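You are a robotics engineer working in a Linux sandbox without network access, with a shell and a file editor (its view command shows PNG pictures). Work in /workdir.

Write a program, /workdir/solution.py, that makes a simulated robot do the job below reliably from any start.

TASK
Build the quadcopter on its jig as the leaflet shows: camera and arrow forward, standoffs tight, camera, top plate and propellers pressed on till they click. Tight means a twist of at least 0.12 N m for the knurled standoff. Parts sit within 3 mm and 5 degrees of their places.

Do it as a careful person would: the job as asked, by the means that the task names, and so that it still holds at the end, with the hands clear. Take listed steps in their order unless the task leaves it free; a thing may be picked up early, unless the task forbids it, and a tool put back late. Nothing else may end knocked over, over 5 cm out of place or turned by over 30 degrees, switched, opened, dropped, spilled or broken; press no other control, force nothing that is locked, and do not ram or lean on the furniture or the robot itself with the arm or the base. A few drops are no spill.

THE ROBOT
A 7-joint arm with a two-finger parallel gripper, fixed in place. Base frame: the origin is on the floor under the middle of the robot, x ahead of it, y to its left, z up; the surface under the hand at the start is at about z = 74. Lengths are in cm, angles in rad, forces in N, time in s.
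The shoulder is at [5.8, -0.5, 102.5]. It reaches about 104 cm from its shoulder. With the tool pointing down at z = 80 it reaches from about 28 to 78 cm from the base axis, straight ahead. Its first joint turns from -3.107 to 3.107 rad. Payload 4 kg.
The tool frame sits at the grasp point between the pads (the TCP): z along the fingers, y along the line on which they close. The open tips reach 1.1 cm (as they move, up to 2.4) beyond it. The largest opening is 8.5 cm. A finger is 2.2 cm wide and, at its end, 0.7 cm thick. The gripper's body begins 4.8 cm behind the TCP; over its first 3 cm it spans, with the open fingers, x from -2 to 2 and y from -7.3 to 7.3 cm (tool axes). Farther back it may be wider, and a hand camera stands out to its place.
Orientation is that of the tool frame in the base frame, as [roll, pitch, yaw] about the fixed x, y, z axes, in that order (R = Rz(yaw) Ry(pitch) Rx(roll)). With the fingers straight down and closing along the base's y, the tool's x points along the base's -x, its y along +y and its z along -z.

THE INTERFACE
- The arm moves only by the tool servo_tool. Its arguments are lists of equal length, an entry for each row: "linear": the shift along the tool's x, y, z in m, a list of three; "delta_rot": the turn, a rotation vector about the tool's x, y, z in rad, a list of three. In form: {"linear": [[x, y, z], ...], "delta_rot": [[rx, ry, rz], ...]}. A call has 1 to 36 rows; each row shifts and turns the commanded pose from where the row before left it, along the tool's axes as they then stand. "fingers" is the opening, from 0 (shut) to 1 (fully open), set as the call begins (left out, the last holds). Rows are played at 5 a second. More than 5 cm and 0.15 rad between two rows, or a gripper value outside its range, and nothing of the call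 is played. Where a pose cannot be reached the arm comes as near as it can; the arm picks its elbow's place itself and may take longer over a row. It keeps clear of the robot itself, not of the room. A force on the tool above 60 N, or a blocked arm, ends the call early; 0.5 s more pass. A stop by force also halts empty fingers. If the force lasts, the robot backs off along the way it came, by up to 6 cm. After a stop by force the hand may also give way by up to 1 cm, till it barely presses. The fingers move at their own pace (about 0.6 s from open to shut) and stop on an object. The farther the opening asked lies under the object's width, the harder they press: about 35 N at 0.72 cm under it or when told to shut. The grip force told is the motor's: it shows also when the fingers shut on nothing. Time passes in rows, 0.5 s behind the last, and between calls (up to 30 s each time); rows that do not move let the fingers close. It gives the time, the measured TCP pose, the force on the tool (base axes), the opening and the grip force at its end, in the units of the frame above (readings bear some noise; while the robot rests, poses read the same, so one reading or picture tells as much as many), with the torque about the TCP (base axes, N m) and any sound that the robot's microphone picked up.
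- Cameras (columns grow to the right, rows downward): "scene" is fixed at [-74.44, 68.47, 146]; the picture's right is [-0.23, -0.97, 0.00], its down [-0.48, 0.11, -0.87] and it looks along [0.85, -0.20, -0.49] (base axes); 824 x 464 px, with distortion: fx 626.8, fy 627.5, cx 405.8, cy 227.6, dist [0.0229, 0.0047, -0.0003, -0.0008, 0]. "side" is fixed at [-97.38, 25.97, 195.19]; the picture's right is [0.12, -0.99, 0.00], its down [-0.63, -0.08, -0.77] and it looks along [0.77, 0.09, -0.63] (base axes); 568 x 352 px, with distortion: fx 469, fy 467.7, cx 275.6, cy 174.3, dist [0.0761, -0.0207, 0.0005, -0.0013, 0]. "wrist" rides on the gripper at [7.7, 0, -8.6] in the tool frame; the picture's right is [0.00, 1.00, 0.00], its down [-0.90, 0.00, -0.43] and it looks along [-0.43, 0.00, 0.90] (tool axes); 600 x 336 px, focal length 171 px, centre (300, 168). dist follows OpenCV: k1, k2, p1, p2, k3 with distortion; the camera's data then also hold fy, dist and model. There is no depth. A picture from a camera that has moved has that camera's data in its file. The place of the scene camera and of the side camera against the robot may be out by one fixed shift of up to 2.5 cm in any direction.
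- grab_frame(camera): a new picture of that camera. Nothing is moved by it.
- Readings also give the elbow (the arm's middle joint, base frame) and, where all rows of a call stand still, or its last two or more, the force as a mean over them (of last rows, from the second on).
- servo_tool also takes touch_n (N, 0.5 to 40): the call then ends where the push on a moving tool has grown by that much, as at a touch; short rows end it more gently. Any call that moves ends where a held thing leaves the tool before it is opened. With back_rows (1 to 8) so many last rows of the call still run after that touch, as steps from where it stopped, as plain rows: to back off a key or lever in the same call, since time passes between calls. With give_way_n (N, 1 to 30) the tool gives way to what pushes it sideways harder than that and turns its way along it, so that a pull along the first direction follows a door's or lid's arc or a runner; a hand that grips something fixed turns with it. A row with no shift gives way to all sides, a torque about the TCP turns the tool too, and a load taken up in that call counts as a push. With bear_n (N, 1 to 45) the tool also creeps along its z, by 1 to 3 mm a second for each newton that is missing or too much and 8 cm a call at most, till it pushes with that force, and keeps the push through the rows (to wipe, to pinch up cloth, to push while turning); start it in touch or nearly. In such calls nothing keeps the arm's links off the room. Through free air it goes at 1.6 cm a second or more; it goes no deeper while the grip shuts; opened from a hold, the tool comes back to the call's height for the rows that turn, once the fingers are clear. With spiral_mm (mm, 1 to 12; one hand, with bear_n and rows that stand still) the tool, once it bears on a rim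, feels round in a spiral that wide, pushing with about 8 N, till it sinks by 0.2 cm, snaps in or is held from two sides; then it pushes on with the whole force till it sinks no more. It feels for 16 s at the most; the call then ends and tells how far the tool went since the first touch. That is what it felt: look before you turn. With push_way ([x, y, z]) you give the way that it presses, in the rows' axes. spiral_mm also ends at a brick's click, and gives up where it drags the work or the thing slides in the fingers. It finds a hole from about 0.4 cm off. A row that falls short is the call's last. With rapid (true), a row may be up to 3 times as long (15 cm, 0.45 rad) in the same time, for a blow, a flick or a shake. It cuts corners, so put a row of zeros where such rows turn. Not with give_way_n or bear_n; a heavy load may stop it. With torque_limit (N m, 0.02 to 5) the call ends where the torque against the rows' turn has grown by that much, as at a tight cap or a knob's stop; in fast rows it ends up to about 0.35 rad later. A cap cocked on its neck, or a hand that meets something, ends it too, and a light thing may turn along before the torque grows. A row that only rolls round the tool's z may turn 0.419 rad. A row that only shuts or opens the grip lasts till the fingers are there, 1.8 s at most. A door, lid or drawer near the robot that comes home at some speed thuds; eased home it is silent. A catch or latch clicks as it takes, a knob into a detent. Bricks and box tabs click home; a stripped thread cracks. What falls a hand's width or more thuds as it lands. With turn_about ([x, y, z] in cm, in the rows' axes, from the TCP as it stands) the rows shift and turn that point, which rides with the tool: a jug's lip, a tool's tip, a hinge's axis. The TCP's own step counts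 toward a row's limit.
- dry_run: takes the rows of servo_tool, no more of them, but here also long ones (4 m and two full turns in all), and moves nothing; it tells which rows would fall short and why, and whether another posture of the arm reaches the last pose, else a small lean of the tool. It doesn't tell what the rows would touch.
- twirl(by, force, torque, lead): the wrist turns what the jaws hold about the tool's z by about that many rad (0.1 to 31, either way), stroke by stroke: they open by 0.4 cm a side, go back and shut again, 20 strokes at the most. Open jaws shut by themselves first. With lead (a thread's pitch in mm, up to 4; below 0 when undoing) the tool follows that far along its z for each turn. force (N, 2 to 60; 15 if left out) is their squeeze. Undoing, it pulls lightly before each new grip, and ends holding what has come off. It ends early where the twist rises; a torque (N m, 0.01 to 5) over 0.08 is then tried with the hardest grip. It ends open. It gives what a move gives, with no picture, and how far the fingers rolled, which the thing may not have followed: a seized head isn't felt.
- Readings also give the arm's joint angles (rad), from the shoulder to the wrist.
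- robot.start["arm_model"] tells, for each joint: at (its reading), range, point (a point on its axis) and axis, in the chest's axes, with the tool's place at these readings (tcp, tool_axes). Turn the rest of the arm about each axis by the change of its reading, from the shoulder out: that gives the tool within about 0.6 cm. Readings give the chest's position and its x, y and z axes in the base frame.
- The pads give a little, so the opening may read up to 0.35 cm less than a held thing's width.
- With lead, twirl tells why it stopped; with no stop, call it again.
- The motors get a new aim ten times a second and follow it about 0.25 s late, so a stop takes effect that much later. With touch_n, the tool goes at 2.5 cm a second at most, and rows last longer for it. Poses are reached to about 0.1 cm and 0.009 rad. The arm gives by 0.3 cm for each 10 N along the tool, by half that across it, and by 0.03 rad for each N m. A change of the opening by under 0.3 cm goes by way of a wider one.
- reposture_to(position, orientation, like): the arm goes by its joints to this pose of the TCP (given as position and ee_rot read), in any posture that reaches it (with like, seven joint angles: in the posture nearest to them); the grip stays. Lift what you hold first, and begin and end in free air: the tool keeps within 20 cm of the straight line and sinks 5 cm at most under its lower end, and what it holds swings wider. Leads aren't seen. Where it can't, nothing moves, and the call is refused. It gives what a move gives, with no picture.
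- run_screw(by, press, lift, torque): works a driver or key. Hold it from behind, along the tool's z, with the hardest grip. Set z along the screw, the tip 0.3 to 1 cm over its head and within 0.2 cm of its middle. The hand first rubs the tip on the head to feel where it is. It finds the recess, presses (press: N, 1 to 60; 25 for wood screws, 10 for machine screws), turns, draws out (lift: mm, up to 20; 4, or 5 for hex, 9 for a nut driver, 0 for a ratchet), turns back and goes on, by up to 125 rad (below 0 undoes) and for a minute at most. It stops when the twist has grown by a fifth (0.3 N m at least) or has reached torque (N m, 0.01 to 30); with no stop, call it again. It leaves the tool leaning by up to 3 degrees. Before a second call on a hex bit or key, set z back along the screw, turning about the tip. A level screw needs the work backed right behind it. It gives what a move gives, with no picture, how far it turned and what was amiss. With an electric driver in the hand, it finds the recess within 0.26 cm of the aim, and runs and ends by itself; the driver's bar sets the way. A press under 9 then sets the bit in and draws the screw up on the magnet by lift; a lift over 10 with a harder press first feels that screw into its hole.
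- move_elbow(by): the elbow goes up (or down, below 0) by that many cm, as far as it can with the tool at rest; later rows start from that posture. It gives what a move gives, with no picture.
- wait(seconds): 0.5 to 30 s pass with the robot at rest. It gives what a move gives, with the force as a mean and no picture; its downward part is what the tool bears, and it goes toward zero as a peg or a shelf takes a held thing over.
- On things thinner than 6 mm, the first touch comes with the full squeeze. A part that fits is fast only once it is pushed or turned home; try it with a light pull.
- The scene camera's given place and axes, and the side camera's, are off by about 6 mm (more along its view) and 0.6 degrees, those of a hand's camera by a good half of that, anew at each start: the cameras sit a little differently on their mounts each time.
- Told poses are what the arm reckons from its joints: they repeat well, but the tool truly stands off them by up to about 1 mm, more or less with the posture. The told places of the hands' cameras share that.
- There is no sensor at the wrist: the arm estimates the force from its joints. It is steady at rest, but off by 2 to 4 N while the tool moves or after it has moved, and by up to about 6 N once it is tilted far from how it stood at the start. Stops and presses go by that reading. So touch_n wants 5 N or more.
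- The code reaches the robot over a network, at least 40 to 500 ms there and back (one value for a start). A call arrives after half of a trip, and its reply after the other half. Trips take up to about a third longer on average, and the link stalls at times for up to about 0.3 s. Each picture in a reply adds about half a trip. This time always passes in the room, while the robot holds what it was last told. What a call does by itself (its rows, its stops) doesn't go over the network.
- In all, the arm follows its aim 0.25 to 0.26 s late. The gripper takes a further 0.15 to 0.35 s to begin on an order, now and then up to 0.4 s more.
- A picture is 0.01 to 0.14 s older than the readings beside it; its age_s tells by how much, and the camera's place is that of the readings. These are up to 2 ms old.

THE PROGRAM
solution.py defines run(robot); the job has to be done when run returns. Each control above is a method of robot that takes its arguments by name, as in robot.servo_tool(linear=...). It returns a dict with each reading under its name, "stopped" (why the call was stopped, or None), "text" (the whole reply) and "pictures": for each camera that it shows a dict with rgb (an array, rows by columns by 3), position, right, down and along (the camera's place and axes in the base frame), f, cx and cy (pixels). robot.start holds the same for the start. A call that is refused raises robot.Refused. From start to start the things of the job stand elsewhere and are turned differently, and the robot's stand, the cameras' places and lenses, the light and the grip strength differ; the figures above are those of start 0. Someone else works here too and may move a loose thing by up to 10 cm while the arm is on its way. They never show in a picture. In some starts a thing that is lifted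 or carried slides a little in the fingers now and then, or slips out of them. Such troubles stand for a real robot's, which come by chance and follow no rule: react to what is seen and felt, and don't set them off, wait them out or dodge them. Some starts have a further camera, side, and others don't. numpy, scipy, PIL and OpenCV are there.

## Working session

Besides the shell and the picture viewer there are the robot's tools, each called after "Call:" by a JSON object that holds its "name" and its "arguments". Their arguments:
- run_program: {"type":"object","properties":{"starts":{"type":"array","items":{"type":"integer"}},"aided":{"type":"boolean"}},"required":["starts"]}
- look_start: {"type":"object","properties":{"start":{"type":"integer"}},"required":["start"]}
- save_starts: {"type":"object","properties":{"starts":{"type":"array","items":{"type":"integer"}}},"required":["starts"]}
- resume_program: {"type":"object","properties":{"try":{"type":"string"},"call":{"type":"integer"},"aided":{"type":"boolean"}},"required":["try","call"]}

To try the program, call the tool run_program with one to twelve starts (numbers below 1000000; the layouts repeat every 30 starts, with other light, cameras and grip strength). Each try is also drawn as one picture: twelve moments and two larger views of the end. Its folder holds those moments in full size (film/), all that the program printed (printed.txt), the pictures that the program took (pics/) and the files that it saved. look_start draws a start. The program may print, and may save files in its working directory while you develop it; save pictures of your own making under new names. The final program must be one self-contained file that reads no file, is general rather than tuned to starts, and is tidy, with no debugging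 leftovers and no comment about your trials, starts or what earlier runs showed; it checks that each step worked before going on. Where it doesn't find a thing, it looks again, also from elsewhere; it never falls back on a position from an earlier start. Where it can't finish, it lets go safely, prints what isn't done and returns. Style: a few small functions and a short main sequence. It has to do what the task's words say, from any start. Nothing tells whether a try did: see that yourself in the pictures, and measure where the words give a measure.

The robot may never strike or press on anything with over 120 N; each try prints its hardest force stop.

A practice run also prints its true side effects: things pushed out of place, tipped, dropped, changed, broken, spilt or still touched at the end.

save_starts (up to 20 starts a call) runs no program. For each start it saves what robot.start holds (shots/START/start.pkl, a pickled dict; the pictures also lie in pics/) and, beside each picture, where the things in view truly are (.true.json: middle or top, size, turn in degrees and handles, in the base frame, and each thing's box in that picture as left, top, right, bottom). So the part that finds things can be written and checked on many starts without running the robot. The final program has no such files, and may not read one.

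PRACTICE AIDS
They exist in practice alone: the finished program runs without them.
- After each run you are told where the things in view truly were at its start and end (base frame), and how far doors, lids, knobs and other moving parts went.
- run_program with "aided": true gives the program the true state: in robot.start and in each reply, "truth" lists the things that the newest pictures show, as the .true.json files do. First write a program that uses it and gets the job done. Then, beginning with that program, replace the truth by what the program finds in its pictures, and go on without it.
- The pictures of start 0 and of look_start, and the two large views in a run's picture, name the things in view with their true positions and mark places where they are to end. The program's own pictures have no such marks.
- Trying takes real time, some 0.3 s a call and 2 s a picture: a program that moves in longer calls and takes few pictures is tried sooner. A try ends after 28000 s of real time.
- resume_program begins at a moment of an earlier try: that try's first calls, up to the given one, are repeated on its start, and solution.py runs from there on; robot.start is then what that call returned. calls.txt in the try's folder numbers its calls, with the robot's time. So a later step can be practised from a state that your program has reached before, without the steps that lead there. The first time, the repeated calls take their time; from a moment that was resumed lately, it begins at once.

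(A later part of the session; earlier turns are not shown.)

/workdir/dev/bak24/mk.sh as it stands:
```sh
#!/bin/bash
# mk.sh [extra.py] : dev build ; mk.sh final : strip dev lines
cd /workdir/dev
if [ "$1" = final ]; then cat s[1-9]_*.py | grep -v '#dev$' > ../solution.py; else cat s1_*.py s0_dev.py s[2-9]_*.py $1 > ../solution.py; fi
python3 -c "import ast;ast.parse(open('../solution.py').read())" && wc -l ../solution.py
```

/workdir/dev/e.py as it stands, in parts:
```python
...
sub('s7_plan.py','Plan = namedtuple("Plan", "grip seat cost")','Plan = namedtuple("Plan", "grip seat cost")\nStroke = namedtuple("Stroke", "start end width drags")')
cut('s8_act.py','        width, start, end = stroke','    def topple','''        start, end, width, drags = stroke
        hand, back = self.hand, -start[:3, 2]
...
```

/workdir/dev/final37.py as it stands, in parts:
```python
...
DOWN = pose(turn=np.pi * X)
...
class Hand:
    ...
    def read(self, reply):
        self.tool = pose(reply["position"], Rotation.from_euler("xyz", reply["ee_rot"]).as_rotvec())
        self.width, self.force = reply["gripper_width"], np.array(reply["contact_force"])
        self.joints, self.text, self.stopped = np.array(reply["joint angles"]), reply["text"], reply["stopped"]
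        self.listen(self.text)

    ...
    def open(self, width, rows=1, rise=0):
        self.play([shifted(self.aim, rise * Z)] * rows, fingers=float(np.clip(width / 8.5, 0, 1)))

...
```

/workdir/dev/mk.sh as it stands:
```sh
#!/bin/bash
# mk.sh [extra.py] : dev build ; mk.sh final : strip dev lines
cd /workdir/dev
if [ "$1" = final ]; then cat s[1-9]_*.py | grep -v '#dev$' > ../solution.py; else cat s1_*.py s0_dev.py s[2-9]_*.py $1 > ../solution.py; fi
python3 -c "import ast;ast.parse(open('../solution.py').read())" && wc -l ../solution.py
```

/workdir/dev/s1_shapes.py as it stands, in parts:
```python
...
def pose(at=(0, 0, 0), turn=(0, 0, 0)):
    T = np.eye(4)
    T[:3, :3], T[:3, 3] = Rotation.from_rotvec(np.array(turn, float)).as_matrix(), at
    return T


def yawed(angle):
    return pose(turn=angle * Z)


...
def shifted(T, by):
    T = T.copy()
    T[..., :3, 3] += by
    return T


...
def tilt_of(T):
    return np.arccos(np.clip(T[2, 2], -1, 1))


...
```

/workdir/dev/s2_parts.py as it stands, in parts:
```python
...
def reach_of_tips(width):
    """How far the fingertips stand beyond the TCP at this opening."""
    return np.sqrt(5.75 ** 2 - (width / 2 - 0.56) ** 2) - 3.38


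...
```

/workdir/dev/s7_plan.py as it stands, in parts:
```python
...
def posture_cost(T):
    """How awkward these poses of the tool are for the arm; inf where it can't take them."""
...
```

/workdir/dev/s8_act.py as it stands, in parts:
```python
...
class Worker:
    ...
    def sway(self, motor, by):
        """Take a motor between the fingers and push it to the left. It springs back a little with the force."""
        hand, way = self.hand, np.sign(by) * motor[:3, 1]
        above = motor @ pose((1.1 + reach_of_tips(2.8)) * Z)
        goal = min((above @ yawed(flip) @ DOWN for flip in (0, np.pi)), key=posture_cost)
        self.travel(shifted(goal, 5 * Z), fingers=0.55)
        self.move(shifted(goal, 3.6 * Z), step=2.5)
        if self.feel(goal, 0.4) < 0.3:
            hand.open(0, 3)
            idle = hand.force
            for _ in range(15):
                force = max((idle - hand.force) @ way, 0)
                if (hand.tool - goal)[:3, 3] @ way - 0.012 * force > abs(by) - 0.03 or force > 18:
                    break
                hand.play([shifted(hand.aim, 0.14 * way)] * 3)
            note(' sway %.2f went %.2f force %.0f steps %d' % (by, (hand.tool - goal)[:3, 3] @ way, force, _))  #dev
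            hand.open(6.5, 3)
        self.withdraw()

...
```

```bash
cd /workdir/dev && sed -n 28,31p s7_plan.py && python3 - <<'E'
s=open('s8_act.py').read()
old='''        above = motor @ pose((1.1 + reach_of_tips(2.8)) * Z)
        goal = min((above @ yawed(flip) @ DOWN for flip in (0, np.pi)), key=posture_cost)
'''
new='''        grips = [motor @ pose((1.1 + abs(lean) / 2) * Z, lean * Y) @ pose(reach_of_tips(2.8) * Z, flip * Z) @ DOWN
                 for lean in (0, -0.2, 0.2) for flip in (0, np.pi)]
        goal = min(grips, key=lambda T: posture_cost(shifted(T, 5 * Z)) + 2 * tilt_of(T @ DOWN))
'''
assert old in s
open('s8_act.py','w').write(s.replace(old,new))
E
grep -n "def pose" -A8 s1_shapes.py; OMP_NUM_THREADS=1 timeout 500 python3 t1.py; grep -n "def arm_pieces" -A14 s2_parts.py; grep -n "def propeller_pieces" -A14 s2_parts.py
```

```text
              + 0.4 * ramp(azimuth, LEFTMOST - 0.4, LEFTMOST))
    return np.where(able, lean + strain, np.inf)


21:def pose(at=(0, 0, 0), turn=(0, 0, 0)):
22-    T = np.eye(4)
23-    T[:3, :3], T[:3, 3] = Rotation.from_rotvec(np.array(turn, float)).as_matrix(), at
24-    return T
25-
26-
27-def yawed(angle):
28-    return pose(turn=angle * Z)
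29-
54 True 4 [-0.06 -0.21 -0.22  0.29] [ 0.07 -0.08 -0.1  -0.  ] t 111 {'hit -0.11', 'hit -0.34', 'hit -0.30', 'hit -0.14', 'hit -0.09', 'hit -0.25', 'hit -0.16', 'hit -0.07', 'hit -0.35', 'hit -0.33'}
55 True 5 [0.15 0.01 0.12 0.38] [ 0.1  -0.04  0.07  0.03] t 132 {'hit -0.08', 'hit -0.18', 'hit -0.22', 'hit -0.34', 'hit -0.32', 'hit -0.21', 'hit -0.15', 'hit -0.29', 'hit -0.12', 'hit -0.07', 'hit -0.35'}
56 True 3 [ 0.29 -0.   -0.05  0.07] [ 0.   -0.05 -0.1   0.03] t 83 {'hit -0.27', 'hit -0.13', 'hit -0.18', 'hit -0.12'}
57 True 4 [0.17 0.01 0.38 0.46] [ 0.02 -0.14 -0.02  0.11] t 117 {'hit -0.10', 'hit -0.13', 'hit -0.11', 'hit -0.18', 'hit -0.32', 'hit -0.20', 'hit -0.24', 'hit -0.25', 'hit -0.06', 'hit -0.17', 'hit -0.35', 'hit -0.31'}
58 True 6 [-0.08 -0.    0.26  0.14] [-0.02  0.06 -0.01  0.14] t 156 {'hit -0.18', 'hit -0.11', 'hit -0.34', 'hit -0.32', 'hit -0.20', 'hit -0.24', 'hit -0.25', 'hit -0.12', 'hit -0.06', 'hit -0.29', 'hit -0.15', 'hit -0.35', 'hit -0.33'}
59 True 4 [ 0.39  0.46  0.06 -0.  ] [ 0.02  0.09  0.01 -0.06] t 113 {'hit -0.26', 'hit -0.11', 'hit -0.34', 'hit -0.20', 'hit -0.09', 'hit -0.21', 'hit -0.25', 'hit -0.12', 'hit -0.06', 'hit -0.07', 'hit -0.05', 'hit -0.35'}
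60 True 7 [-0.13  0.07  0.38  0.12] [-0.03 -0.06  0.13  0.03] t 185 {'hit -0.08', 'hit -0.26', 'hit -0.10', 'hit -0.22', 'hit -0.34', 'hit -0.32', 'hit -0.30', 'hit -0.20', 'hit -0.24', 'hit -0.12', 'hit -0.06', 'hit -0.16', 'hit -0.35', 'hit -0.33'}
61 True 9 [-0.09 -0.01 -0.29 -0.1 ] [-0.06 -0.08 -0.   -0.05] t 237 {'hit -0.13', 'hit -0.10', 'hit -0.27', 'hit -0.11', 'hit -0.34', 'hit -0.19', 'hit -0.30', 'hit -0.14', 'hit -0.09', 'hit -0.24', 'hit -0.28', 'hit -0.25', 'hit -0.23', 'hit -0.35', 'hit -0.33'}
62 True 4 [ 0.23 -0.25 -0.05 -0.37] [ 0.03 -0.02 -0.06 -0.14] t 113 {'hit -0.34', 'hit -0.32', 'hit -0.30', 'hit -0.20', 'hit -0.06', 'hit -0.35'}
63 True 2 [-0.37 -0.41 -0.04 -0.29] [-0.09 -0.13  0.05 -0.02] t 63 {'hit -0.26', 'hit -0.34', 'hit -0.24', 'hit -0.12', 'hit -0.35'}
64 True 5 [0.4  0.12 0.17 0.4 ] [ 0.1  -0.06 -0.01  0.11] t 134 {'hit -0.10', 'hit -0.13', 'hit -0.22', 'hit -0.27', 'hit -0.34', 'hit -0.14', 'hit -0.24', 'hit -0.28', 'hit -0.15', 'hit -0.06', 'hit -0.29', 'hit -0.35'}
65 True 0 [-0.08 -0.11 -0.02  0.04] [-0.08 -0.11 -0.02  0.04] t 10 set()
79:def arm_pieces(paint):
80-    motor = [disc(1.6, (0, .4), DARK), disc(1.25, (.4, .9), DARK), disc(1.41, (.9, 2.05), paint),
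81-             disc(1.41, (2.05, 2.4), paint, top=1.05), disc(1, (2.4, 2.43), MIXED, sides=12),
82-             disc(.25, (2.4, 3.2), MIXED, sides=6)]
83-    return [box((1.37, 13), (-.9, .9), (0, .5), DARK), box((6.5, 12.5), (-.91, .91), (.02, .73), paint),
84-            *moved(pose(14 * X), *motor)]
85-
86-
87-def camera_pieces():
88-    body = [box((-.96, .96), (-.89, .89), (0, 2.04), ORANGE)]
89-    return body + moved(pose(1.28 * Z, np.pi / 2 * Y), disc(.61, (.96, 2.08), DARK))
90-
91-
92-def board_pieces(paint, sleeves, rails):
93-    return [box((-1.85, 1.85), (-1.85, 1.85), (.15, .34), paint),
108:def propeller_pieces(paint):
109-    hand = 1 if paint == RED else -1
110-    ribs = [np.array([[x, side * half, .48 + side * hand * rise + skin] for side in (-1, 1) for skin in (-.04, .04)])
111-            for x, half, rise in ((.85, .39, .16), (2.7, .79, .25), (4.5, .66, .15), (5.7, .46, .08), (6.35, .13, .02))]
112-    blade = [(np.vstack(pair), paint) for pair in zip(ribs, ribs[1:])]
113-    hub = [disc(.9, (0, 1.27), paint), disc(.9, (1.27, 1.75), paint, top=.49), disc(.28, (-.025, 0), DARK, sides=16)]
114-    return hub + around([0, np.pi], *blade)
115-
116-
117-def reach_of_tips(width):
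118-    """How far the fingertips stand beyond the TCP at this opening."""
119-    return np.sqrt(5.75 ** 2 - (width / 2 - 0.56) ** 2) - 3.38
120-
121-
122-@lru_cache(200)
```

```bash
cd /workdir/dev && ./mk.sh final && python3 unused.py; grep -n "#dev\|note(\|truth\|_W\b" ../solution.py; cd /workdir && python3 -c "
import solution; print('ok')"; awk 'length>130' solution.py | wc -l; mkdir -p dev/bak39 && cp dev/s[0-9]_*.py dev/bak39/ && cp solution.py dev/final39.py; diff dev/final37.py solution.py | head -120
```

```text
2098 ../solution.py
unused top ['run']
undefined []
longest lines [132, 132, 131, 131, 129, 128, 126, 126]
ok
4
420a421,425
> # An arm with its propeller on, in the frame of its motor, and the motors' places on the jig.
> RIGGED = [Shape(moved(pose(-14 * X), *arm_pieces(paint)) + moved(pose(2.47 * Z), *propeller_pieces(paint)))
>           for paint in (BLUE, RED)]
> MOTORS = np.array([pose(polar(14, angle, 2.78), angle * Z) for angle in DIAGONALS])
> 
1887,1894d1891
<     def centre(self, seat):
<         """Take up the play of the arm that the held propeller is on. Gives the propeller's pose."""
<         here, jig = (self.hand.tool @ self.load.T)[:3, 3], self.bench.jig
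<         off = (min((place(jig, polar(14, a)) for a in DIAGONALS), key=lambda p: norm(p - here)) - here) * [1, 1, 0]
<         if norm(off) > 0.15:
<             self.feel(shifted(self.hand.aim, off), 0.06)
<         return shifted(seat, (self.hand.tool @ self.load.T - seat)[:3, 3] * [1, 1, 0])
< 
1935c1932,1933
<             seat = self.centre(seat) if thing.kind in PROPELLERS else seat
---
>             if thing.kind in PROPELLERS:  # The arm may have given way.
>                 seat = shifted(seat, (self.hand.tool @ self.load.T - seat)[:3, 3] * [1, 1, 0])
1946c1944
<         T, share = fit(carrier.shape, carrier.T, views, self.bench.bodies(carrier), (4, 3, 2), (.05, .05, .05, 1e-4, 1e-4, .05))
---
>         T, share = fit(carrier.shape, carrier.T, views, self.bench.bodies(carrier), (6, 4, 3, 2), (.05, .05, .05, 1e-4, 1e-4, .05))
1949a1948,1997
>     # -------- truing
> 
>     def motor_offsets(self):
>         """How far each motor of the finished airframe stands to the left of its place."""
>         bench, views = self.bench, []
>         core = bench.fixed + bodies(thing for thing in bench.built if thing.kind not in ARMS + PROPELLERS)
>         middle, ahead, motors = place(bench.jig, 3 * Z), bearing(bench.jig @ DOWN), bench.jig @ MOTORS
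>         for rolls in ((-1.3, 0, 1.3), (2, -2)):
>             for roll in rolls:
>                 self.travel(self.viewpoint(facing(middle, ahead + roll, 0.3, bench.floor + 15), middle), fingers=1)
>                 views.append(self.look())
>             poses, shares = zip(*(fit(shape, motor, views, core, (6, 4, 3, 2), (.1, .1, .01, 1e-4, 1e-4, .05))
>                                   for shape, motor in zip(2 * RIGGED, motors)))
>             if min(shares) > 0.4:
>                 return (inv(motors) @ poses)[:, 1, 3]
>         raise Trouble("the arms are not seen")
> 
>     def sway(self, motor, by):
>         """Take a motor between the fingers and push it to the left. It springs back a little with the force."""
>         hand, way = self.hand, np.sign(by) * motor[:3, 1]
>         grips = [motor @ pose((1.1 + abs(lean) / 2) * Z, lean * Y) @ pose(reach_of_tips(2.8) * Z, flip * Z) @ DOWN
>                  for lean in (0, -0.2, 0.2) for flip in (0, np.pi)]
>         goal = min(grips, key=lambda T: posture_cost(shifted(T, 5 * Z)) + 2 * tilt_of(T @ DOWN))
>         self.travel(shifted(goal, 5 * Z), fingers=0.55)
>         self.move(shifted(goal, 3.6 * Z), step=2.5)
>         if self.feel(goal, 0.4) < 0.3:
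>             hand.open(0, 3)
>             idle = hand.force
>             for _ in range(15):
>                 force = max((idle - hand.force) @ way, 0)
>                 if (hand.tool - goal)[:3, 3] @ way - 0.012 * force > abs(by) - 0.03 or force > 18:
>                     break
>                 hand.play([shifted(hand.aim, 0.14 * way)] * 3)
>             hand.open(6.5, 3)
>         self.withdraw()
> 
>     def true_up(self):
>         """Tightening the standoffs drags the arms round. Tells whether the motors could be brought back to their places.
>         A push turns the whole airframe within its play on the jig, and only then the one arm."""
>         for pushes_left in range(10, -1, -1):
>             with suppress(Trouble):
>                 offsets = self.motor_offsets()
>                 worst, spread = abs(offsets).max(), np.ptp(offsets)
>                 if worst < 0.18 or not pushes_left:
>                     return worst < 0.28
>                 by = 0.07 - spread if spread > 0.25 and pushes_left > 3 else spread / 2 - offsets.max()
>                 k = (by * offsets).argmin()
>                 self.sway(self.bench.jig @ MOTORS[k] @ pose(offsets[k] * Y), by)
>         return False
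> 
2027a2076,2085
> def build(worker):
>     """Fit the parts in the leaflet's order. Tells how it went."""
>     for number, seat in enumerate(worker.bench.airframe):
>         if not fit_part(worker, seat):
>             return "Not fitted: " + ", ".join(kind.name for kind, _ in STEPS[number:])
>     if not worker.true_up():
>         return "Not done: the motors are not seen in their places."
>     return "The quadcopter is built." if worker.hand.clicked else "Not done: a part has come loose."
> 
> 
2038,2043c2096
<     for number, seat in enumerate(worker.bench.airframe):
<         if not fit_part(worker, seat):
<             print("Not fitted:", ", ".join(kind.name for kind, _ in STEPS[number:]))
<             break
<     else:
<         print("The quadcopter is built.")
---
>     print(build(worker))
```

Call:
{"name": "run_program", "arguments": {"starts": [78,79,80,81,82,83,84,85,86,87,88,89]}}

```text
start 78: the program ran to its end; ended at 1887 s after 840 calls; force stops 0; side effects: none; picture: runs/039_start78/film.png
truly, at the start (base frame, cm): studded bottom plate middle [61.0, 22.8, 76.8], turned -98.0 degrees; red motor arm middle [22.8, 45.1, 77.1], turned 135.0 degrees; blue motor arm middle [37.8, 41.5, 76.0], turned -140.0 degrees; red motor arm middle [21.7, 60.5, 77.2], turned -50.0 degrees; blue motor arm middle [15.4, 39.7, 76.0], turned 153.0 degrees; clamp plate middle [66.7, 4.0, 76.9], turned 84.0 degrees; blue speed controller board middle [54.3, 14.9, 75.6], turned -43.0 degrees; green flight controller board middle [60.1, 8.1, 75.7], turned -43.0 degrees; knurled standoff middle [25.6, 35.0, 75.6], turned -168.0 degrees; knurled standoff middle [7.3, 56.6, 75.6], turned 42.0 degrees; knurled standoff middle [31.7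, 75.1, 75.6], turned 130.0 degrees; knurled standoff middle [18.1, 73.6, 75.6], turned 102.0 degrees; orange nose camera middle [87.1, 2.9, 75.1], turned -99.0 degrees; antenna top plate middle [67.9, 1.2, 74.9], turned -43.0 degrees; red propeller middle [49.9, 28.6, 75.4], turned 39.0 degrees; blue propeller middle [46.3, 14.7, 74.9], turned 40.0 degrees
truly, at the end (base frame, cm): studded bottom plate middle [47.2, 33.1, 79.0], turned -45.0 degrees; red motor arm middle [55.6, 33.1, 78.4], turned 0.0 degrees; blue motor arm middle [47.2, 24.6, 78.4], turned -90.0 degrees; red motor arm middle [38.7, 33.0, 78.4], turned -179.0 degrees; blue motor arm middle [47.2, 41.6, 78.4], turned 90.0 degrees; clamp plate middle [46.3, 32.2, 78.4], turned -45.0 degrees; blue speed controller board middle [47.5, 33.4, 78.0], turned -46.0 degrees; green flight controller board middle [47.2, 33.1, 78.8], turned -46.0 degrees; knurled standoff middle [47.2, 28.6, 79.1], turned 54.0 degrees; knurled standoff middle [47.2, 37.6, 79.1], turned 50.0 degrees; knurled standoff middle [51.7, 33.1, 79.1], turned 25.0 degrees; knurled standoff middle [42.7, 33.1, 79.1], turned 101.0 degrees; orange nose camera middle [42.9, 28.7, 78.7], turned -45.0 degrees; antenna top plate middle [47.2, 33.1, 81.7], turned -135.0 degrees; red propeller middle [33.1, 32.9, 80.0], turned -180.0 degrees; blue propeller middle [47.2, 19.1, 80.0], turned 89.0 degrees
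standoff: the part slipped out
flight controller: the part slipped out
The quadcopter is built.

start 79: the program ran to its end; ended at 1784 s after 776 calls; force stops 0; side effects: none; picture: runs/039_start79/film.png
truly, at the start (base frame, cm): studded bottom plate middle [48.5, -25.7, 76.7], turned -29.0 degrees; red motor arm middle [42.4, 23.4, 76.1], turned 176.0 degrees; blue motor arm middle [57.2, 37.1, 75.8], turned -5.0 degrees; red motor arm middle [55.5, -8.2, 76.2], turned -101.0 degrees; blue motor arm middle [56.4, 21.1, 77.1], turned 97.0 degrees; clamp plate middle [64.3, -34.3, 75.4], turned -56.0 degrees; blue speed controller board middle [44.4, -23.2, 75.8], turned -89.0 degrees; green flight controller board middle [43.1, -30.0, 75.6], turned -93.0 degrees; knurled standoff middle [43.3, 10.6, 75.6], turned 35.0 degrees; knurled standoff middle [66.4, 12.8, 75.6], turned 117.0 degrees; knurled standoff middle [57.9, 49.4, 75.6], turned 79.0 degrees; knurled standoff middle [30.8, 31.9, 75.6], turned 104.0 degrees; orange nose camera middle [63.4, -23.1, 75.1], turned -61.0 degrees; antenna top plate middle [74.9, -36.5, 74.9], turned 173.0 degrees; red propeller middle [41.5, -2.9, 75.4], turned 127.0 degrees; blue propeller middle [33.0, -13.0, 75.9], turned -90.0 degrees
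truly, at the end (base frame, cm): studded bottom plate middle [51.8, -5.0, 79.0], turned -89.0 degrees; red motor arm middle [57.8, -11.0, 78.4], turned -46.0 degrees; blue motor arm middle [57.8, 1.1, 78.4], turned 45.0 degrees; red motor arm middle [45.7, 1.0, 78.4], turned 136.0 degrees; blue motor arm middle [45.9, -11.0, 78.4], turned -135.0 degrees; clamp plate middle [50.6, -5.0, 78.4], turned -90.0 degrees; blue speed controller board middle [52.3, -5.0, 78.0], turned -90.0 degrees; green flight controller board middle [51.8, -5.0, 78.8], turned -90.0 degrees; knurled standoff middle [48.7, -8.2, 79.1], turned 159.0 degrees; knurled standoff middle [55.0, -8.1, 79.1], turned -132.0 degrees; knurled standoff middle [48.6, -1.8, 79.1], turned -67.0 degrees; knurled standoff middle [55.0, -1.7, 79.1], turned 104.0 degrees; orange nose camera middle [45.7, -5.0, 78.7], turned -90.0 degrees; antenna top plate middle [51.8, -5.0, 81.7], turned -179.0 degrees; red propeller middle [41.8, 4.8, 80.0], turned 136.0 degrees; blue propeller middle [42.0, -14.9, 80.0], turned -135.0 degrees
bottom plate: the grip has the wrong width
red arm: the part has moved
The quadcopter is built.

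start 80: the program ran to its end; ended at 2285 s after 858 calls; force stops 0; side effects: none; picture: runs/039_start80/film.png
truly, at the start (base frame, cm): studded bottom plate middle [64.7, 29.3, 77.0], turned -152.0 degrees; red motor arm middle [11.0, 63.3, 75.6], turned 60.0 degrees; blue motor arm middle [37.2, 52.0, 77.0], turned -4.0 degrees; red motor arm middle [56.8, 42.6, 76.2], turned 177.0 degrees; blue motor arm middle [30.9, 73.7, 75.6], turned 134.0 degrees; clamp plate middle [78.2, 6.8, 75.1], turned -19.0 degrees; blue speed controller board middle [58.1, 18.3, 75.6], turned -49.0 degrees; green flight controller board middle [69.7, 14.8, 74.4], turned -67.0 degrees; knurled standoff middle [19.8, 39.5, 76.1], turned 19.0 degrees; knurled standoff middle [22.9, 71.3, 75.6], turned 2.0 degrees; knurled standoff middle [23.5, 45.0, 75.6], turned 1.0 degrees; knurled standoff middle [47.2, 45.7, 76.2], turned 99.0 degrees; orange nose camera middle [67.4, 0.7, 75.1], turned 19.0 degrees; antenna top plate middle [89.2, 33.9, 74.9], turned -86.0 degrees; red propeller middle [42.6, 37.1, 75.4], turned 26.0 degrees; blue propeller middle [40.8, 25.8, 74.8], turned -40.0 degrees
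truly, at the end (base frame, cm): studded bottom plate middle [50.8, 36.6, 79.0], turned 45.0 degrees; red motor arm middle [59.3, 36.7, 78.4], turned 1.0 degrees; blue motor arm middle [50.8, 28.1, 78.4], turned -90.0 degrees; red motor arm middle [42.3, 36.6, 78.4], turned -179.0 degrees; blue motor arm middle [50.9, 45.1, 78.4], turned 89.0 degrees; clamp plate middle [49.9, 35.7, 78.4], turned -45.0 degrees; blue speed controller board middle [51.1, 36.9, 78.0], turned -45.0 degrees; green flight controller board middle [50.8, 36.6, 78.8], turned -45.0 degrees; knurled standoff middle [50.8, 41.1, 79.1], turned -67.0 degrees; knurled standoff middle [46.3, 36.6, 79.1], turned -150.0 degrees; knurled standoff middle [55.3, 36.6, 79.1], turned 60.0 degrees; knurled standoff middle [50.8, 32.1, 79.1], turned -149.0 degrees; orange nose camera middle [46.5, 32.2, 78.7], turned -46.0 degrees; antenna top plate middle [50.8, 36.6, 81.7], turned -135.0 degrees; red propeller middle [36.8, 36.5, 80.0], turned 180.0 degrees; blue propeller middle [50.7, 22.6, 80.0], turned 89.0 degrees
standoff: the part slipped out
The quadcopter is built.

start 81: the program ran to its end; ended at 1710 s after 756 calls; force stops 0; side effects: none; picture: runs/039_start81/film.png
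truly, at the start (base frame, cm): studded bottom plate middle [62.1, 23.6, 77.4], turned -176.0 degrees; red motor arm middle [39.3, 60.2, 76.8], turned 86.0 degrees; blue motor arm middle [59.4, 38.5, 76.2], turned -134.0 degrees; red motor arm middle [31.1, 33.1, 75.9], turned 130.0 degrees; blue motor arm middle [47.7, 43.8, 76.2], turned -24.0 degrees; clamp plate middle [76.1, 4.1, 76.6], turned 89.0 degrees; blue speed controller board middle [58.1, 18.0, 75.7], turned -45.0 degrees; green flight controller board middle [69.3, 14.4, 74.4], turned -56.0 degrees; knurled standoff middle [34.5, 70.0, 75.6], turned -69.0 degrees; knurled standoff middle [24.5, 73.8, 75.6], turned -130.0 degrees; knurled standoff middle [30.8, 44.8, 75.6], turned 101.0 degrees; knurled standoff middle [35.6, 45.3, 75.6], turned -49.0 degrees; orange nose camera middle [60.0, 7.5, 75.1], turned -114.0 degrees; antenna top plate middle [75.0, 2.3, 74.9], turned -40.0 degrees; red propeller middle [12.1, 49.1, 74.8], turned 52.0 degrees; blue propeller middle [41.1, 22.2, 75.3], turned 50.0 degrees
truly, at the end (base frame, cm): studded bottom plate middle [50.8, 36.7, 79.0], turned 45.0 degrees; red motor arm middle [42.3, 36.6, 78.4], turned -179.0 degrees; blue motor arm middle [50.7, 45.1, 78.4], turned 90.0 degrees; red motor arm middle [59.2, 36.7, 78.4], turned 1.0 degrees; blue motor arm middle [50.9, 28.2, 78.4], turned -89.0 degrees; clamp plate middle [49.9, 35.7, 78.4], turned -45.0 degrees; blue speed controller board middle [51.1, 36.9, 78.0], turned -45.0 degrees; green flight controller board middle [50.8, 36.6, 78.8], turned -45.0 degrees; knurled standoff middle [50.8, 41.2, 79.1], turned -46.0 degrees; knurled standoff middle [46.3, 36.7, 79.1], turned 132.0 degrees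; knurled standoff middle [55.3, 36.6, 79.1], turned -38.0 degrees; knurled standoff middle [50.8, 32.2, 79.1], turned -35.0 degrees; orange nose camera middle [46.4, 32.3, 78.7], turned -45.0 degrees; antenna top plate middle [50.8, 36.7, 81.7], turned 45.0 degrees; red propeller middle [36.8, 36.5, 80.0], turned 0.0 degrees; blue propeller middle [51.0, 22.7, 80.0], turned 90.0 degrees
The quadcopter is built.

start 82: the program ran to its end; ended at 1853 s after 675 calls; force stops 0; side effects: none; picture: runs/039_start82/film.png
truly, at the start (base frame, cm): studded bottom plate middle [39.3, 52.4, 77.0], turned -137.0 degrees; red motor arm middle [37.2, 36.2, 76.2], turned -47.0 degrees; blue motor arm middle [25.3, 42.9, 76.2], turned -119.0 degrees; red motor arm middle [2.2, 67.7, 76.1], turned 153.0 degrees; blue motor arm middle [14.5, 76.6, 76.4], turned 138.0 degrees; clamp plate middle [62.1, 1.1, 75.1], turned 37.0 degrees; blue speed controller board middle [43.9, 25.0, 75.6], turned -45.0 degrees; green flight controller board middle [49.0, 31.5, 74.4], turned -68.0 degrees; knurled standoff middle [24.9, 52.9, 75.6], turned 120.0 degrees; knurled standoff middle [-5.4, 66.3, 75.6], turned -139.0 degrees; knurled standoff middle [28.6, 77.9, 75.6], turned -111.0 degrees; knurled standoff middle [15.5, 60.4, 76.1], turned -121.0 degrees; orange nose camera middle [77.7, 21.4, 75.1], turned 67.0 degrees; antenna top plate middle [60.6, 14.7, 74.9], turned -83.0 degrees; red propeller middle [-3.1, 58.0, 74.8], turned -40.0 degrees; blue propeller middle [27.7, 29.6, 75.0], turned 65.0 degrees
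truly, at the end (base frame, cm): studded bottom plate middle [36.6, 43.7, 79.0], turned 134.0 degrees; red motor arm middle [45.1, 43.7, 78.4], turned 0.0 degrees; blue motor arm middle [36.7, 52.2, 78.4], turned 89.0 degrees; red motor arm middle [28.1, 43.7, 78.4], turned -179.0 degrees; blue motor arm middle [36.6, 35.2, 78.4], turned -89.0 degrees; clamp plate middle [35.7, 42.8, 78.4], turned -45.0 degrees; blue speed controller board middle [36.9, 44.0, 78.0], turned -45.0 degrees; green flight controller board middle [36.6, 43.7, 78.8], turned -45.0 degrees; knurled standoff middle [36.6, 39.2, 79.1], turned 122.0 degrees; knurled standoff middle [32.1, 43.8, 79.1], turned -14.0 degrees; knurled standoff middle [36.7, 48.2, 79.1], turned 7.0 degrees; knurled standoff middle [41.1, 43.6, 79.1], turned 50.0 degrees; orange nose camera middle [32.2, 39.4, 78.7], turned -45.0 degrees; antenna top plate middle [36.6, 43.7, 81.7], turned -45.0 degrees; red propeller middle [22.6, 43.6, 80.0], turned 179.0 degrees; blue propeller middle [36.7, 29.7, 80.0], turned 90.0 degrees
The quadcopter is built.

start 83: the program ran to its end; ended at 1817 s after 731 calls; force stops 0; side effects: none; picture: runs/039_start83/film.png
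truly, at the start (base frame, cm): studded bottom plate middle [57.8, 8.4, 76.7], turned -126.0 degrees; red motor arm middle [28.5, 48.3, 76.8], turned -91.0 degrees; blue motor arm middle [34.3, 65.4, 77.1], turned 138.0 degrees; red motor arm middle [30.7, 60.1, 77.1], turned 135.0 degrees; blue motor arm middle [43.8, 64.9, 76.9], turned -37.0 degrees; clamp plate middle [86.6, 26.6, 75.4], turned -7.0 degrees; blue speed controller board middle [58.1, 25.0, 75.6], turned -45.0 degrees; green flight controller board middle [67.9, 25.7, 74.4], turned -64.0 degrees; knurled standoff middle [34.5, 82.5, 75.6], turned -101.0 degrees; knurled standoff middle [14.2, 50.8, 75.6], turned -14.0 degrees; knurled standoff middle [57.1, 50.2, 76.2], turned -147.0 degrees; knurled standoff middle [50.7, 47.9, 76.2], turned 72.0 degrees; orange nose camera middle [72.2, 13.0, 75.1], turned -6.0 degrees; antenna top plate middle [71.0, 1.1, 74.9], turned -18.0 degrees; red propeller middle [43.0, 40.1, 75.4], turned 120.0 degrees; blue propeller middle [53.3, 36.8, 75.4], turned 52.0 degrees
truly, at the end (base frame, cm): studded bottom plate middle [50.8, 43.7, 79.0], turned -135.0 degrees; red motor arm middle [59.3, 43.7, 78.4], turned 0.0 degrees; blue motor arm middle [50.8, 52.2, 78.4], turned 90.0 degrees; red motor arm middle [42.4, 43.6, 78.4], turned -179.0 degrees; blue motor arm middle [50.8, 35.3, 78.4], turned -90.0 degrees; clamp plate middle [49.9, 42.8, 78.4], turned -45.0 degrees; blue speed controller board middle [51.1, 44.0, 78.0], turned -45.0 degrees; green flight controller board middle [50.9, 43.7, 78.8], turned -45.0 degrees; knurled standoff middle [46.3, 43.7, 79.1], turned 47.0 degrees; knurled standoff middle [50.8, 48.2, 79.1], turned 101.0 degrees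; knurled standoff middle [50.8, 39.2, 79.1], turned -67.0 degrees; knurled standoff middle [55.3, 43.7, 79.1], turned -18.0 degrees; orange nose camera middle [46.5, 39.4, 78.7], turned -45.0 degrees; antenna top plate middle [50.8, 43.7, 81.7], turned 45.0 degrees; red propeller middle [64.8, 43.7, 80.0], turned 180.0 degrees; blue propeller middle [50.7, 57.8, 80.0], turned 90.0 degrees
The quadcopter is built.

start 84: the program ran to its end; ended at 1789 s after 787 calls; force stops 0; side effects: none; picture: runs/039_start84/film.png
truly, at the start (base frame, cm): studded bottom plate middle [48.9, -24.5, 77.9], turned -34.0 degrees; red motor arm middle [64.0, 52.8, 75.6], turned -48.0 degrees; blue motor arm middle [60.1, 29.1, 77.1], turned -87.0 degrees; red motor arm middle [49.0, 30.5, 77.1], turned -54.0 degrees; blue motor arm middle [63.3, 5.7, 76.2], turned 139.0 degrees; clamp plate middle [71.4, -25.3, 75.3], turned 35.0 degrees; blue speed controller board middle [48.7, -13.4, 75.6], turned -90.0 degrees; green flight controller board middle [48.5, -21.5, 75.8], turned -86.0 degrees; knurled standoff middle [38.4, 46.8, 75.6], turned -58.0 degrees; knurled standoff middle [52.4, 49.8, 75.6], turned 104.0 degrees; knurled standoff middle [39.3, 38.8, 75.6], turned 121.0 degrees; knurled standoff middle [66.6, 33.7, 76.1], turned 131.0 degrees; orange nose camera middle [34.3, -25.3, 75.1], turned 2.0 degrees; antenna top plate middle [56.9, -40.6, 74.9], turned 31.0 degrees; red propeller middle [38.0, 29.0, 75.9], turned -90.0 degrees; blue propeller middle [41.3, 12.8, 74.9], turned 88.0 degrees
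truly, at the end (base frame, cm): studded bottom plate middle [56.8, 5.0, 79.0], turned 0.0 degrees; red motor arm middle [50.8, 11.0, 78.4], turned 135.0 degrees; blue motor arm middle [50.8, -0.9, 78.4], turned -135.0 degrees; red motor arm middle [62.8, -0.9, 78.4], turned -45.0 degrees; blue motor arm middle [62.9, 11.0, 78.4], turned 44.0 degrees; clamp plate middle [55.5, 5.0, 78.4], turned -90.0 degrees; blue speed controller board middle [57.2, 5.0, 78.0], turned -90.0 degrees; green flight controller board middle [56.8, 5.0, 78.8], turned -90.0 degrees; knurled standoff middle [53.7, 8.2, 79.1], turned -161.0 degrees; knurled standoff middle [60.0, 8.2, 79.1], turned -42.0 degrees; knurled standoff middle [60.0, 1.8, 79.1], turned 155.0 degrees; knurled standoff middle [53.6, 1.9, 79.1], turned 133.0 degrees; orange nose camera middle [50.6, 5.0, 78.7], turned -92.0 degrees; antenna top plate middle [56.8, 5.0, 81.7], turned -90.0 degrees; red propeller middle [46.8, 14.9, 80.0], turned -45.0 degrees; blue propeller middle [66.8, 14.9, 80.0], turned -135.0 degrees
blue arm: the part has moved
The quadcopter is built.

start 85: the program ran to its end; ended at 1886 s after 793 calls; force stops 0; side effects: none; picture: runs/039_start85/film.png
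truly, at the start (base frame, cm): studded bottom plate middle [57.4, -3.7, 76.4], turned -45.0 degrees; red motor arm middle [13.0, 45.0, 75.8], turned -49.0 degrees; blue motor arm middle [45.1, 46.2, 76.2], turned -22.0 degrees; red motor arm middle [27.0, 72.1, 76.1], turned -54.0 degrees; blue motor arm middle [34.2, 38.2, 76.2], turned 91.0 degrees; clamp plate middle [70.5, 23.6, 76.5], turned 16.0 degrees; blue speed controller board middle [46.8, 20.8, 75.6], turned -53.0 degrees; green flight controller board middle [58.0, 17.6, 74.4], turned -59.0 degrees; knurled standoff middle [-0.3, 51.0, 75.6], turned 15.0 degrees; knurled standoff middle [28.3, 78.4, 75.6], turned -128.0 degrees; knurled standoff middle [20.5, 44.3, 75.6], turned 35.0 degrees; knurled standoff middle [15.9, 80.3, 75.6], turned 15.0 degrees; orange nose camera middle [60.9, 39.4, 75.1], turned 25.0 degrees; antenna top plate middle [63.9, 8.8, 74.9], turned 162.0 degrees; red propeller middle [5.0, 75.0, 74.8], turned 33.0 degrees; blue propeller middle [44.5, 30.3, 75.4], turned 83.0 degrees
truly, at the end (base frame, cm): studded bottom plate middle [40.1, 40.2, 79.0], turned -45.0 degrees; red motor arm middle [48.6, 40.1, 78.4], turned -1.0 degrees; blue motor arm middle [40.2, 48.6, 78.4], turned 90.0 degrees; red motor arm middle [31.7, 40.2, 78.4], turned 180.0 degrees; blue motor arm middle [40.1, 31.7, 78.4], turned -90.0 degrees; clamp plate middle [39.2, 39.3, 78.4], turned -45.0 degrees; blue speed controller board middle [40.4, 40.4, 78.0], turned -46.0 degrees; green flight controller board middle [40.1, 40.1, 78.8], turned -46.0 degrees; knurled standoff middle [40.1, 44.7, 79.1], turned 94.0 degrees; knurled standoff middle [44.6, 40.2, 79.1], turned -72.0 degrees;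 knurled standoff middle [40.1, 35.7, 79.1], turned -165.0 degrees; knurled standoff middle [35.6, 40.2, 79.1], turned 28.0 degrees; orange nose camera middle [35.7, 35.8, 78.7], turned -46.0 degrees; antenna top plate middle [40.1, 40.2, 81.7], turned -135.0 degrees; red propeller middle [26.1, 40.2, 80.0], turned -1.0 degrees; blue propeller middle [40.1, 26.2, 80.0], turned 90.0 degrees
camera: the part has moved
The quadcopter is built.

start 86: the program ran to its end; ended at 5265 s after 3007 calls; force stops 0; side effects: none; picture: runs/039_start86/film.png
truly, at the start (base frame, cm): studded bottom plate middle [62.2, 6.4, 77.0], turned 83.0 degrees; red motor arm middle [23.3, 52.7, 77.1], turned 137.0 degrees; blue motor arm middle [25.1, 79.8, 75.6], turned 22.0 degrees; red motor arm middle [27.3, 58.2, 77.1], turned 139.0 degrees; blue motor arm middle [45.5, 50.3, 76.2], turned 146.0 degrees; clamp plate middle [80.7, 12.1, 75.4], turned -137.0 degrees; blue speed controller board middle [54.5, 21.4, 75.6], turned -45.0 degrees; green flight controller board middle [56.9, 9.4, 74.4], turned -33.0 degrees; knurled standoff middle [13.0, 57.6, 75.6], turned 26.0 degrees; knurled standoff middle [21.9, 69.3, 76.1], turned -45.0 degrees; knurled standoff middle [43.3, 78.4, 75.6], turned -61.0 degrees; knurled standoff middle [8.8, 73.3, 75.6], turned -168.0 degrees; orange nose camera middle [48.2, 19.4, 75.1], turned -121.0 degrees; antenna top plate middle [68.4, 1.4, 74.9], turned -14.0 degrees; red propeller middle [13.8, 45.6, 74.9], turned 76.0 degrees; blue propeller middle [66.3, 32.8, 75.1], turned -144.0 degrees
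truly, at the end (base frame, cm): studded bottom plate middle [47.2, 40.2, 79.0], turned 136.0 degrees; red motor arm middle [38.8, 40.1, 78.4], turned -179.0 degrees; blue motor arm middle [47.1, 48.6, 78.4], turned 91.0 degrees; red motor arm middle [55.7, 40.3, 78.4], turned 1.0 degrees; blue motor arm middle [47.4, 31.7, 78.4], turned -89.0 degrees; clamp plate middle [46.4, 39.2, 78.4], turned -44.0 degrees; blue speed controller board middle [54.5, 21.4, 75.6], turned -45.0 degrees; green flight controller board middle [56.9, 9.4, 74.4], turned -33.0 degrees; knurled standoff middle [47.3, 35.7, 79.1], turned 16.0 degrees; knurled standoff middle [51.7, 40.2, 79.1], turned 119.0 degrees; knurled standoff middle [47.1, 81.7, 74.7], turned 4.0 degrees; knurled standoff middle [47.2, 44.7, 79.1], turned 157.0 degrees; orange nose camera middle [48.2, 19.4, 75.1], turned -121.0 degrees; antenna top plate middle [68.4, 1.4, 74.9], turned -14.0 degrees; red propeller middle [13.8, 45.6, 74.9], turned 76.0 degrees; blue propeller middle [66.3, 32.8, 75.1], turned -144.0 degrees
standoff: no way to take the part
standoff: no way to take the part
standoff: the part has moved
standoff: no way to take the part
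standoff: no way to take the part
standoff: no way to take the part
standoff: no way to take the part
standoff: no way to take the part
standoff: no way to take the part
standoff: no way to take the part
standoff: no way to take the part
standoff: no way to take the part
standoff: no way to take the part
standoff: no way to take the part
standoff: no way to take the part
standoff: no way to take the part
standoff: no way to take the part
standoff: no way to take the part
standoff: no way to take the part
standoff: no way to take the part
standoff: no way to take the part
Not fitted: standoff, camera, speed controller, flight controller, top plate, blue propeller, red propeller, blue propeller, red propeller

start 87: the program ran to its end; ended at 1956 s after 728 calls; force stops 0; side effects: none; picture: runs/039_start87/film.png
truly, at the start (base frame, cm): studded bottom plate middle [64.0, 1.1, 76.6], turned -80.0 degrees; red motor arm middle [25.8, 80.8, 76.7], turned 97.0 degrees; blue motor arm middle [19.7, 69.3, 77.0], turned -63.0 degrees; red motor arm middle [37.6, 62.5, 76.1], turned 50.0 degrees; blue motor arm middle [47.8, 46.2, 76.2], turned -77.0 degrees; clamp plate middle [73.0, 32.9, 75.4], turned -141.0 degrees; blue speed controller board middle [47.5, 28.5, 75.6], turned -45.0 degrees; green flight controller board middle [52.4, 33.8, 74.4], turned -19.0 degrees; knurled standoff middle [3.7, 54.5, 75.6], turned 127.0 degrees; knurled standoff middle [-1.5, 65.3, 75.6], turned -62.0 degrees; knurled standoff middle [-0.1, 60.1, 75.6], turned 145.0 degrees; knurled standoff middle [8.8, 83.5, 75.6], turned 144.0 degrees; orange nose camera middle [53.2, 5.6, 75.1], turned 137.0 degrees; antenna top plate middle [60.1, 10.1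, 74.9], turned -49.0 degrees; red propeller middle [29.5, 46.6, 75.4], turned -133.0 degrees; blue propeller middle [18.9, 35.3, 74.8], turned 140.0 degrees
truly, at the end (base frame, cm): studded bottom plate middle [40.1, 47.2, 79.0], turned -45.0 degrees; red motor arm middle [31.7, 47.2, 78.4], turned -179.0 degrees; blue motor arm middle [40.1, 38.7, 78.4], turned -90.0 degrees; red motor arm middle [48.6, 47.3, 78.4], turned 0.0 degrees; blue motor arm middle [40.2, 55.7, 78.4], turned 90.0 degrees; clamp plate middle [39.3, 46.4, 78.4], turned -45.0 degrees; blue speed controller board middle [40.5, 47.6, 78.0], turned -46.0 degrees; green flight controller board middle [40.2, 47.3, 78.8], turned -46.0 degrees; knurled standoff middle [40.1, 42.7, 79.1], turned 9.0 degrees; knurled standoff middle [40.2, 51.7, 79.1], turned -167.0 degrees; knurled standoff middle [44.6, 47.2, 79.1], turned 103.0 degrees; knurled standoff middle [35.6, 47.3, 79.1], turned -16.0 degrees; orange nose camera middle [35.8, 42.9, 78.7], turned -46.0 degrees; antenna top plate middle [40.1, 47.2, 81.7], turned -45.0 degrees; red propeller middle [26.1, 47.1, 80.0], turned -1.0 degrees; blue propeller middle [40.1, 33.2, 80.0], turned 89.0 degrees
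The quadcopter is built.

start 88: the program ran to its end; ended at 1917 s after 817 calls; force stops 0; side effects: none; picture: runs/039_start88/film.png
truly, at the start (base frame, cm): studded bottom plate middle [64.2, 17.5, 76.7], turned 141.0 degrees; red motor arm middle [6.4, 51.6, 75.6], turned 125.0 degrees; blue motor arm middle [32.5, 59.5, 76.8], turned 86.0 degrees; red motor arm middle [27.2, 49.5, 77.1], turned 135.0 degrees; blue motor arm middle [51.2, 45.4, 76.2], turned 117.0 degrees; clamp plate middle [65.2, -0.7, 76.8], turned -143.0 degrees; blue speed controller board middle [54.5, 14.4, 75.6], turned -45.0 degrees; green flight controller board middle [58.1, 10.1, 75.4], turned -51.0 degrees; knurled standoff middle [40.5, 76.6, 75.6], turned -173.0 degrees; knurled standoff middle [35.2, 70.6, 75.6], turned -16.0 degrees; knurled standoff middle [18.2, 50.9, 75.6], turned 29.0 degrees; knurled standoff middle [24.3, 80.2, 75.6], turned 24.0 degrees; orange nose camera middle [48.7, -0.5, 75.1], turned 7.0 degrees; antenna top plate middle [66.1, -2.1, 74.9], turned -57.0 degrees; red propeller middle [17.0, 36.8, 75.9], turned -45.0 degrees; blue propeller middle [28.5, 37.7, 74.9], turned 170.0 degrees
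truly, at the end (base frame, cm): studded bottom plate middle [47.3, 33.1, 79.0], turned 45.0 degrees; red motor arm middle [38.8, 33.1, 78.4], turned 179.0 degrees; blue motor arm middle [47.3, 24.6, 78.4], turned -90.0 degrees; red motor arm middle [55.8, 33.1, 78.4], turned 1.0 degrees; blue motor arm middle [47.2, 41.6, 78.4], turned 91.0 degrees; clamp plate middle [46.4, 32.2, 78.4], turned -45.0 degrees; blue speed controller board middle [47.6, 33.4, 78.0], turned -46.0 degrees; green flight controller board middle [47.3, 33.1, 78.8], turned -46.0 degrees; knurled standoff middle [47.3, 37.6, 79.1], turned -111.0 degrees; knurled standoff middle [51.8, 33.1, 79.1], turned 68.0 degrees; knurled standoff middle [47.3, 28.6, 79.1], turned 112.0 degrees; knurled standoff middle [42.8, 33.1, 79.1], turned 145.0 degrees; orange nose camera middle [42.9, 28.8, 78.7], turned -46.0 degrees; antenna top plate middle [47.3, 33.1, 81.7], turned -136.0 degrees; red propeller middle [33.3, 33.2, 80.0], turned -1.0 degrees; blue propeller middle [47.3, 19.1, 80.0], turned -91.0 degrees
blue propeller: the part is caught
The quadcopter is built.

start 89: the program ran to its end; ended at 1900 s after 735 calls; force stops 0; side effects: none; picture: runs/039_start89/film.png
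truly, at the start (base frame, cm): studded bottom plate middle [68.1, 21.4, 78.2], turned -45.0 degrees; red motor arm middle [44.8, 48.2, 76.2], turned -81.0 degrees; blue motor arm middle [14.0, 63.0, 75.6], turned 68.0 degrees; red motor arm middle [27.4, 48.4, 77.1], turned -42.0 degrees; blue motor arm middle [33.7, 69.9, 75.6], turned 143.0 degrees; clamp plate middle [54.2, 0.1, 76.1], turned 66.0 degrees; blue speed controller board middle [54.5, 14.4, 75.6], turned -45.0 degrees; green flight controller board middle [63.8, 11.7, 74.4], turned -47.0 degrees; knurled standoff middle [20.4, 41.7, 75.6], turned -48.0 degrees; knurled standoff middle [23.3, 34.1, 75.6], turned 176.0 degrees; knurled standoff middle [0.3, 51.6, 75.6], turned 75.0 degrees; knurled standoff middle [26.2, 36.6, 75.6], turned 116.0 degrees; orange nose camera middle [37.4, 11.6, 75.1], turned -14.0 degrees; antenna top plate middle [70.5, -5.3, 74.9], turned -70.0 degrees; red propeller middle [36.6, 38.0, 75.4], turned -172.0 degrees; blue propeller middle [50.2, 28.6, 75.4], turned -124.0 degrees
truly, at the end (base frame, cm): studded bottom plate middle [47.2, 33.1, 79.0], turned 135.0 degrees; red motor arm middle [38.8, 33.1, 78.4], turned -179.0 degrees; blue motor arm middle [47.3, 41.6, 78.4], turned 90.0 degrees; red motor arm middle [55.7, 33.2, 78.4], turned 1.0 degrees; blue motor arm middle [47.2, 24.7, 78.4], turned -90.0 degrees; clamp plate middle [46.3, 32.2, 78.4], turned -46.0 degrees; blue speed controller board middle [47.5, 33.4, 78.0], turned -46.0 degrees; green flight controller board middle [47.2, 33.1, 78.8], turned -45.0 degrees; knurled standoff middle [47.2, 37.6, 79.1], turned -134.0 degrees; knurled standoff middle [51.7, 33.1, 79.1], turned -86.0 degrees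; knurled standoff middle [42.7, 33.1, 79.1], turned 161.0 degrees; knurled standoff middle [47.2, 28.6, 79.1], turned 33.0 degrees; orange nose camera middle [42.9, 28.7, 78.7], turned -44.0 degrees; antenna top plate middle [47.2, 33.1, 81.7], turned -45.0 degrees; red propeller middle [61.2, 33.2, 80.0], turned 180.0 degrees; blue propeller middle [47.2, 19.1, 80.0], turned 90.0 degrees
red arm: the part has moved
The quadcopter is built.
```

```bash
cd /workdir; cmp solution.py dev/final39.py && echo same; ls runs/039_start86 | head; head -c 1500 runs/039_start86/calls.txt; echo; ls runs/039_start86/pics | wc -l; cat dev/meas2.py | head -40
```

```text
same
calls.txt
film
film.png
pics
printed.txt
solution.py
1 6.8 s reposture_to
2 7.7 s servo_tool
3 7.9 s grab_frame
4 11.1 s servo_tool
5 11.2 s grab_frame
6 14.6 s servo_tool
7 14.8 s grab_frame
8 18.2 s servo_tool
9 18.4 s grab_frame
10 23.2 s servo_tool
11 23.4 s grab_frame
12 26.6 s servo_tool
13 26.7 s grab_frame
14 30.1 s servo_tool
15 30.3 s grab_frame
16 34.1 s servo_tool
17 34.3 s grab_frame
18 35.9 s servo_tool
19 36.1 s grab_frame
20 37.7 s servo_tool
21 37.9 s grab_frame
22 39.5 s servo_tool
23 39.7 s grab_frame
24 41.3 s servo_tool
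25 41.5 s grab_frame
26 43.1 s servo_tool
27 43.3 s grab_frame
28 44.9 s servo_tool
29 45.1 s grab_frame
30 47.6 s servo_tool
31 47.8 s grab_frame
32 49.4 s servo_tool
33 49.6 s grab_frame
34 53.4 s servo_tool
35 53.6 s grab_frame
36 55.6 s servo_tool
37 55.8 s grab_frame
38 57.9 s servo_tool
39 58.0 s grab_frame
40 60.8 s servo_tool
41 61.0 s grab_frame
42 63.0 s servo_tool
43 63.2 s grab_frame
44 66.0 s servo_tool
45 66.2 s grab_frame
46 85.6 s servo_tool
47 85.8 s grab_frame
48 87.5 s servo_tool
49 87.7 s grab_frame
50 89.3 s servo_tool
51 89.5 s grab_frame
52 95.0 s servo_tool
53 97.1 s servo_tool
54 97.3 s grab_frame
55 98.8 s servo_tool
56 100.9 s servo_tool
57 102.2 s servo_tool
58 103.9 s servo_tool
59 105.4 s servo_tool
60 106.5 s servo_tool
61 106.7 s grab_frame
62 112.3 s servo_tool
63 112.5 s grab_frame
64 113.7 s servo_tool
65 115.4 s servo_tool
66 117.1 s servo_tool
67 118.6 s servo_tool
68 119.7 s servo_tool
69 120.8 s servo_tool
70 124.0 s servo_tool
71 124.2 s grab_frame
72 
2770
from meas import *
for s in sys.argv[2:]:
    d=rd(sys.argv[1],s); P,m,jig,share=setup(d); print(s,fp(jig),round(share,2))
    air=[Thing(k,jig@T) for k,T in STEPS]; fixed=[(JIG,jig),(RACKS,jig)]
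    rows=[[] for _ in range(4)]
    for p in P[23:]:
        n=int(os.path.basename(p['file'])[:-10]); C=told_pose(p); v=None
        for k in range(4):
            arm,prop=air[1+k],air[14+k]
            if norm((C[:3,3]-prop.middle)[:2])>15 or C[2,3]>101: continue
            v=v or view(p,m,(BENCH,jig))
            T,sh=fit(arm.shape,arm.T,[v],fixed+bodies(t for t in air[:14] if t is not arm),(4,3,2),(.05,.05,.01,1e-4,1e-4,.05))
            g=gap(T,arm.T,14*X); tang=np.cross(Z,arm.T[:3,0])
            if sh>.5: rows[k].append((n,g[:3]@tang*10))
    for k,r in enumerate(rows):
        out=[];last=None
        for n,x in r:
            if last is None or abs(x-last)>.9: out.append('%d:%.1f'%(n,x)); last=x
        print('  ',k,' '.join(out))
    calls=[l.split() for l in open(d+'/calls.txt')]
    print('   twirls at calls',[c[0] for c in calls if c[-1]=='twirl'], 'pic no of call', [(c[0],int(os.path.basename(p['file'])[:-10])) for c,p in zip([c for c in calls if c[-1]=='grab_frame'],P[1:])][::25])
```

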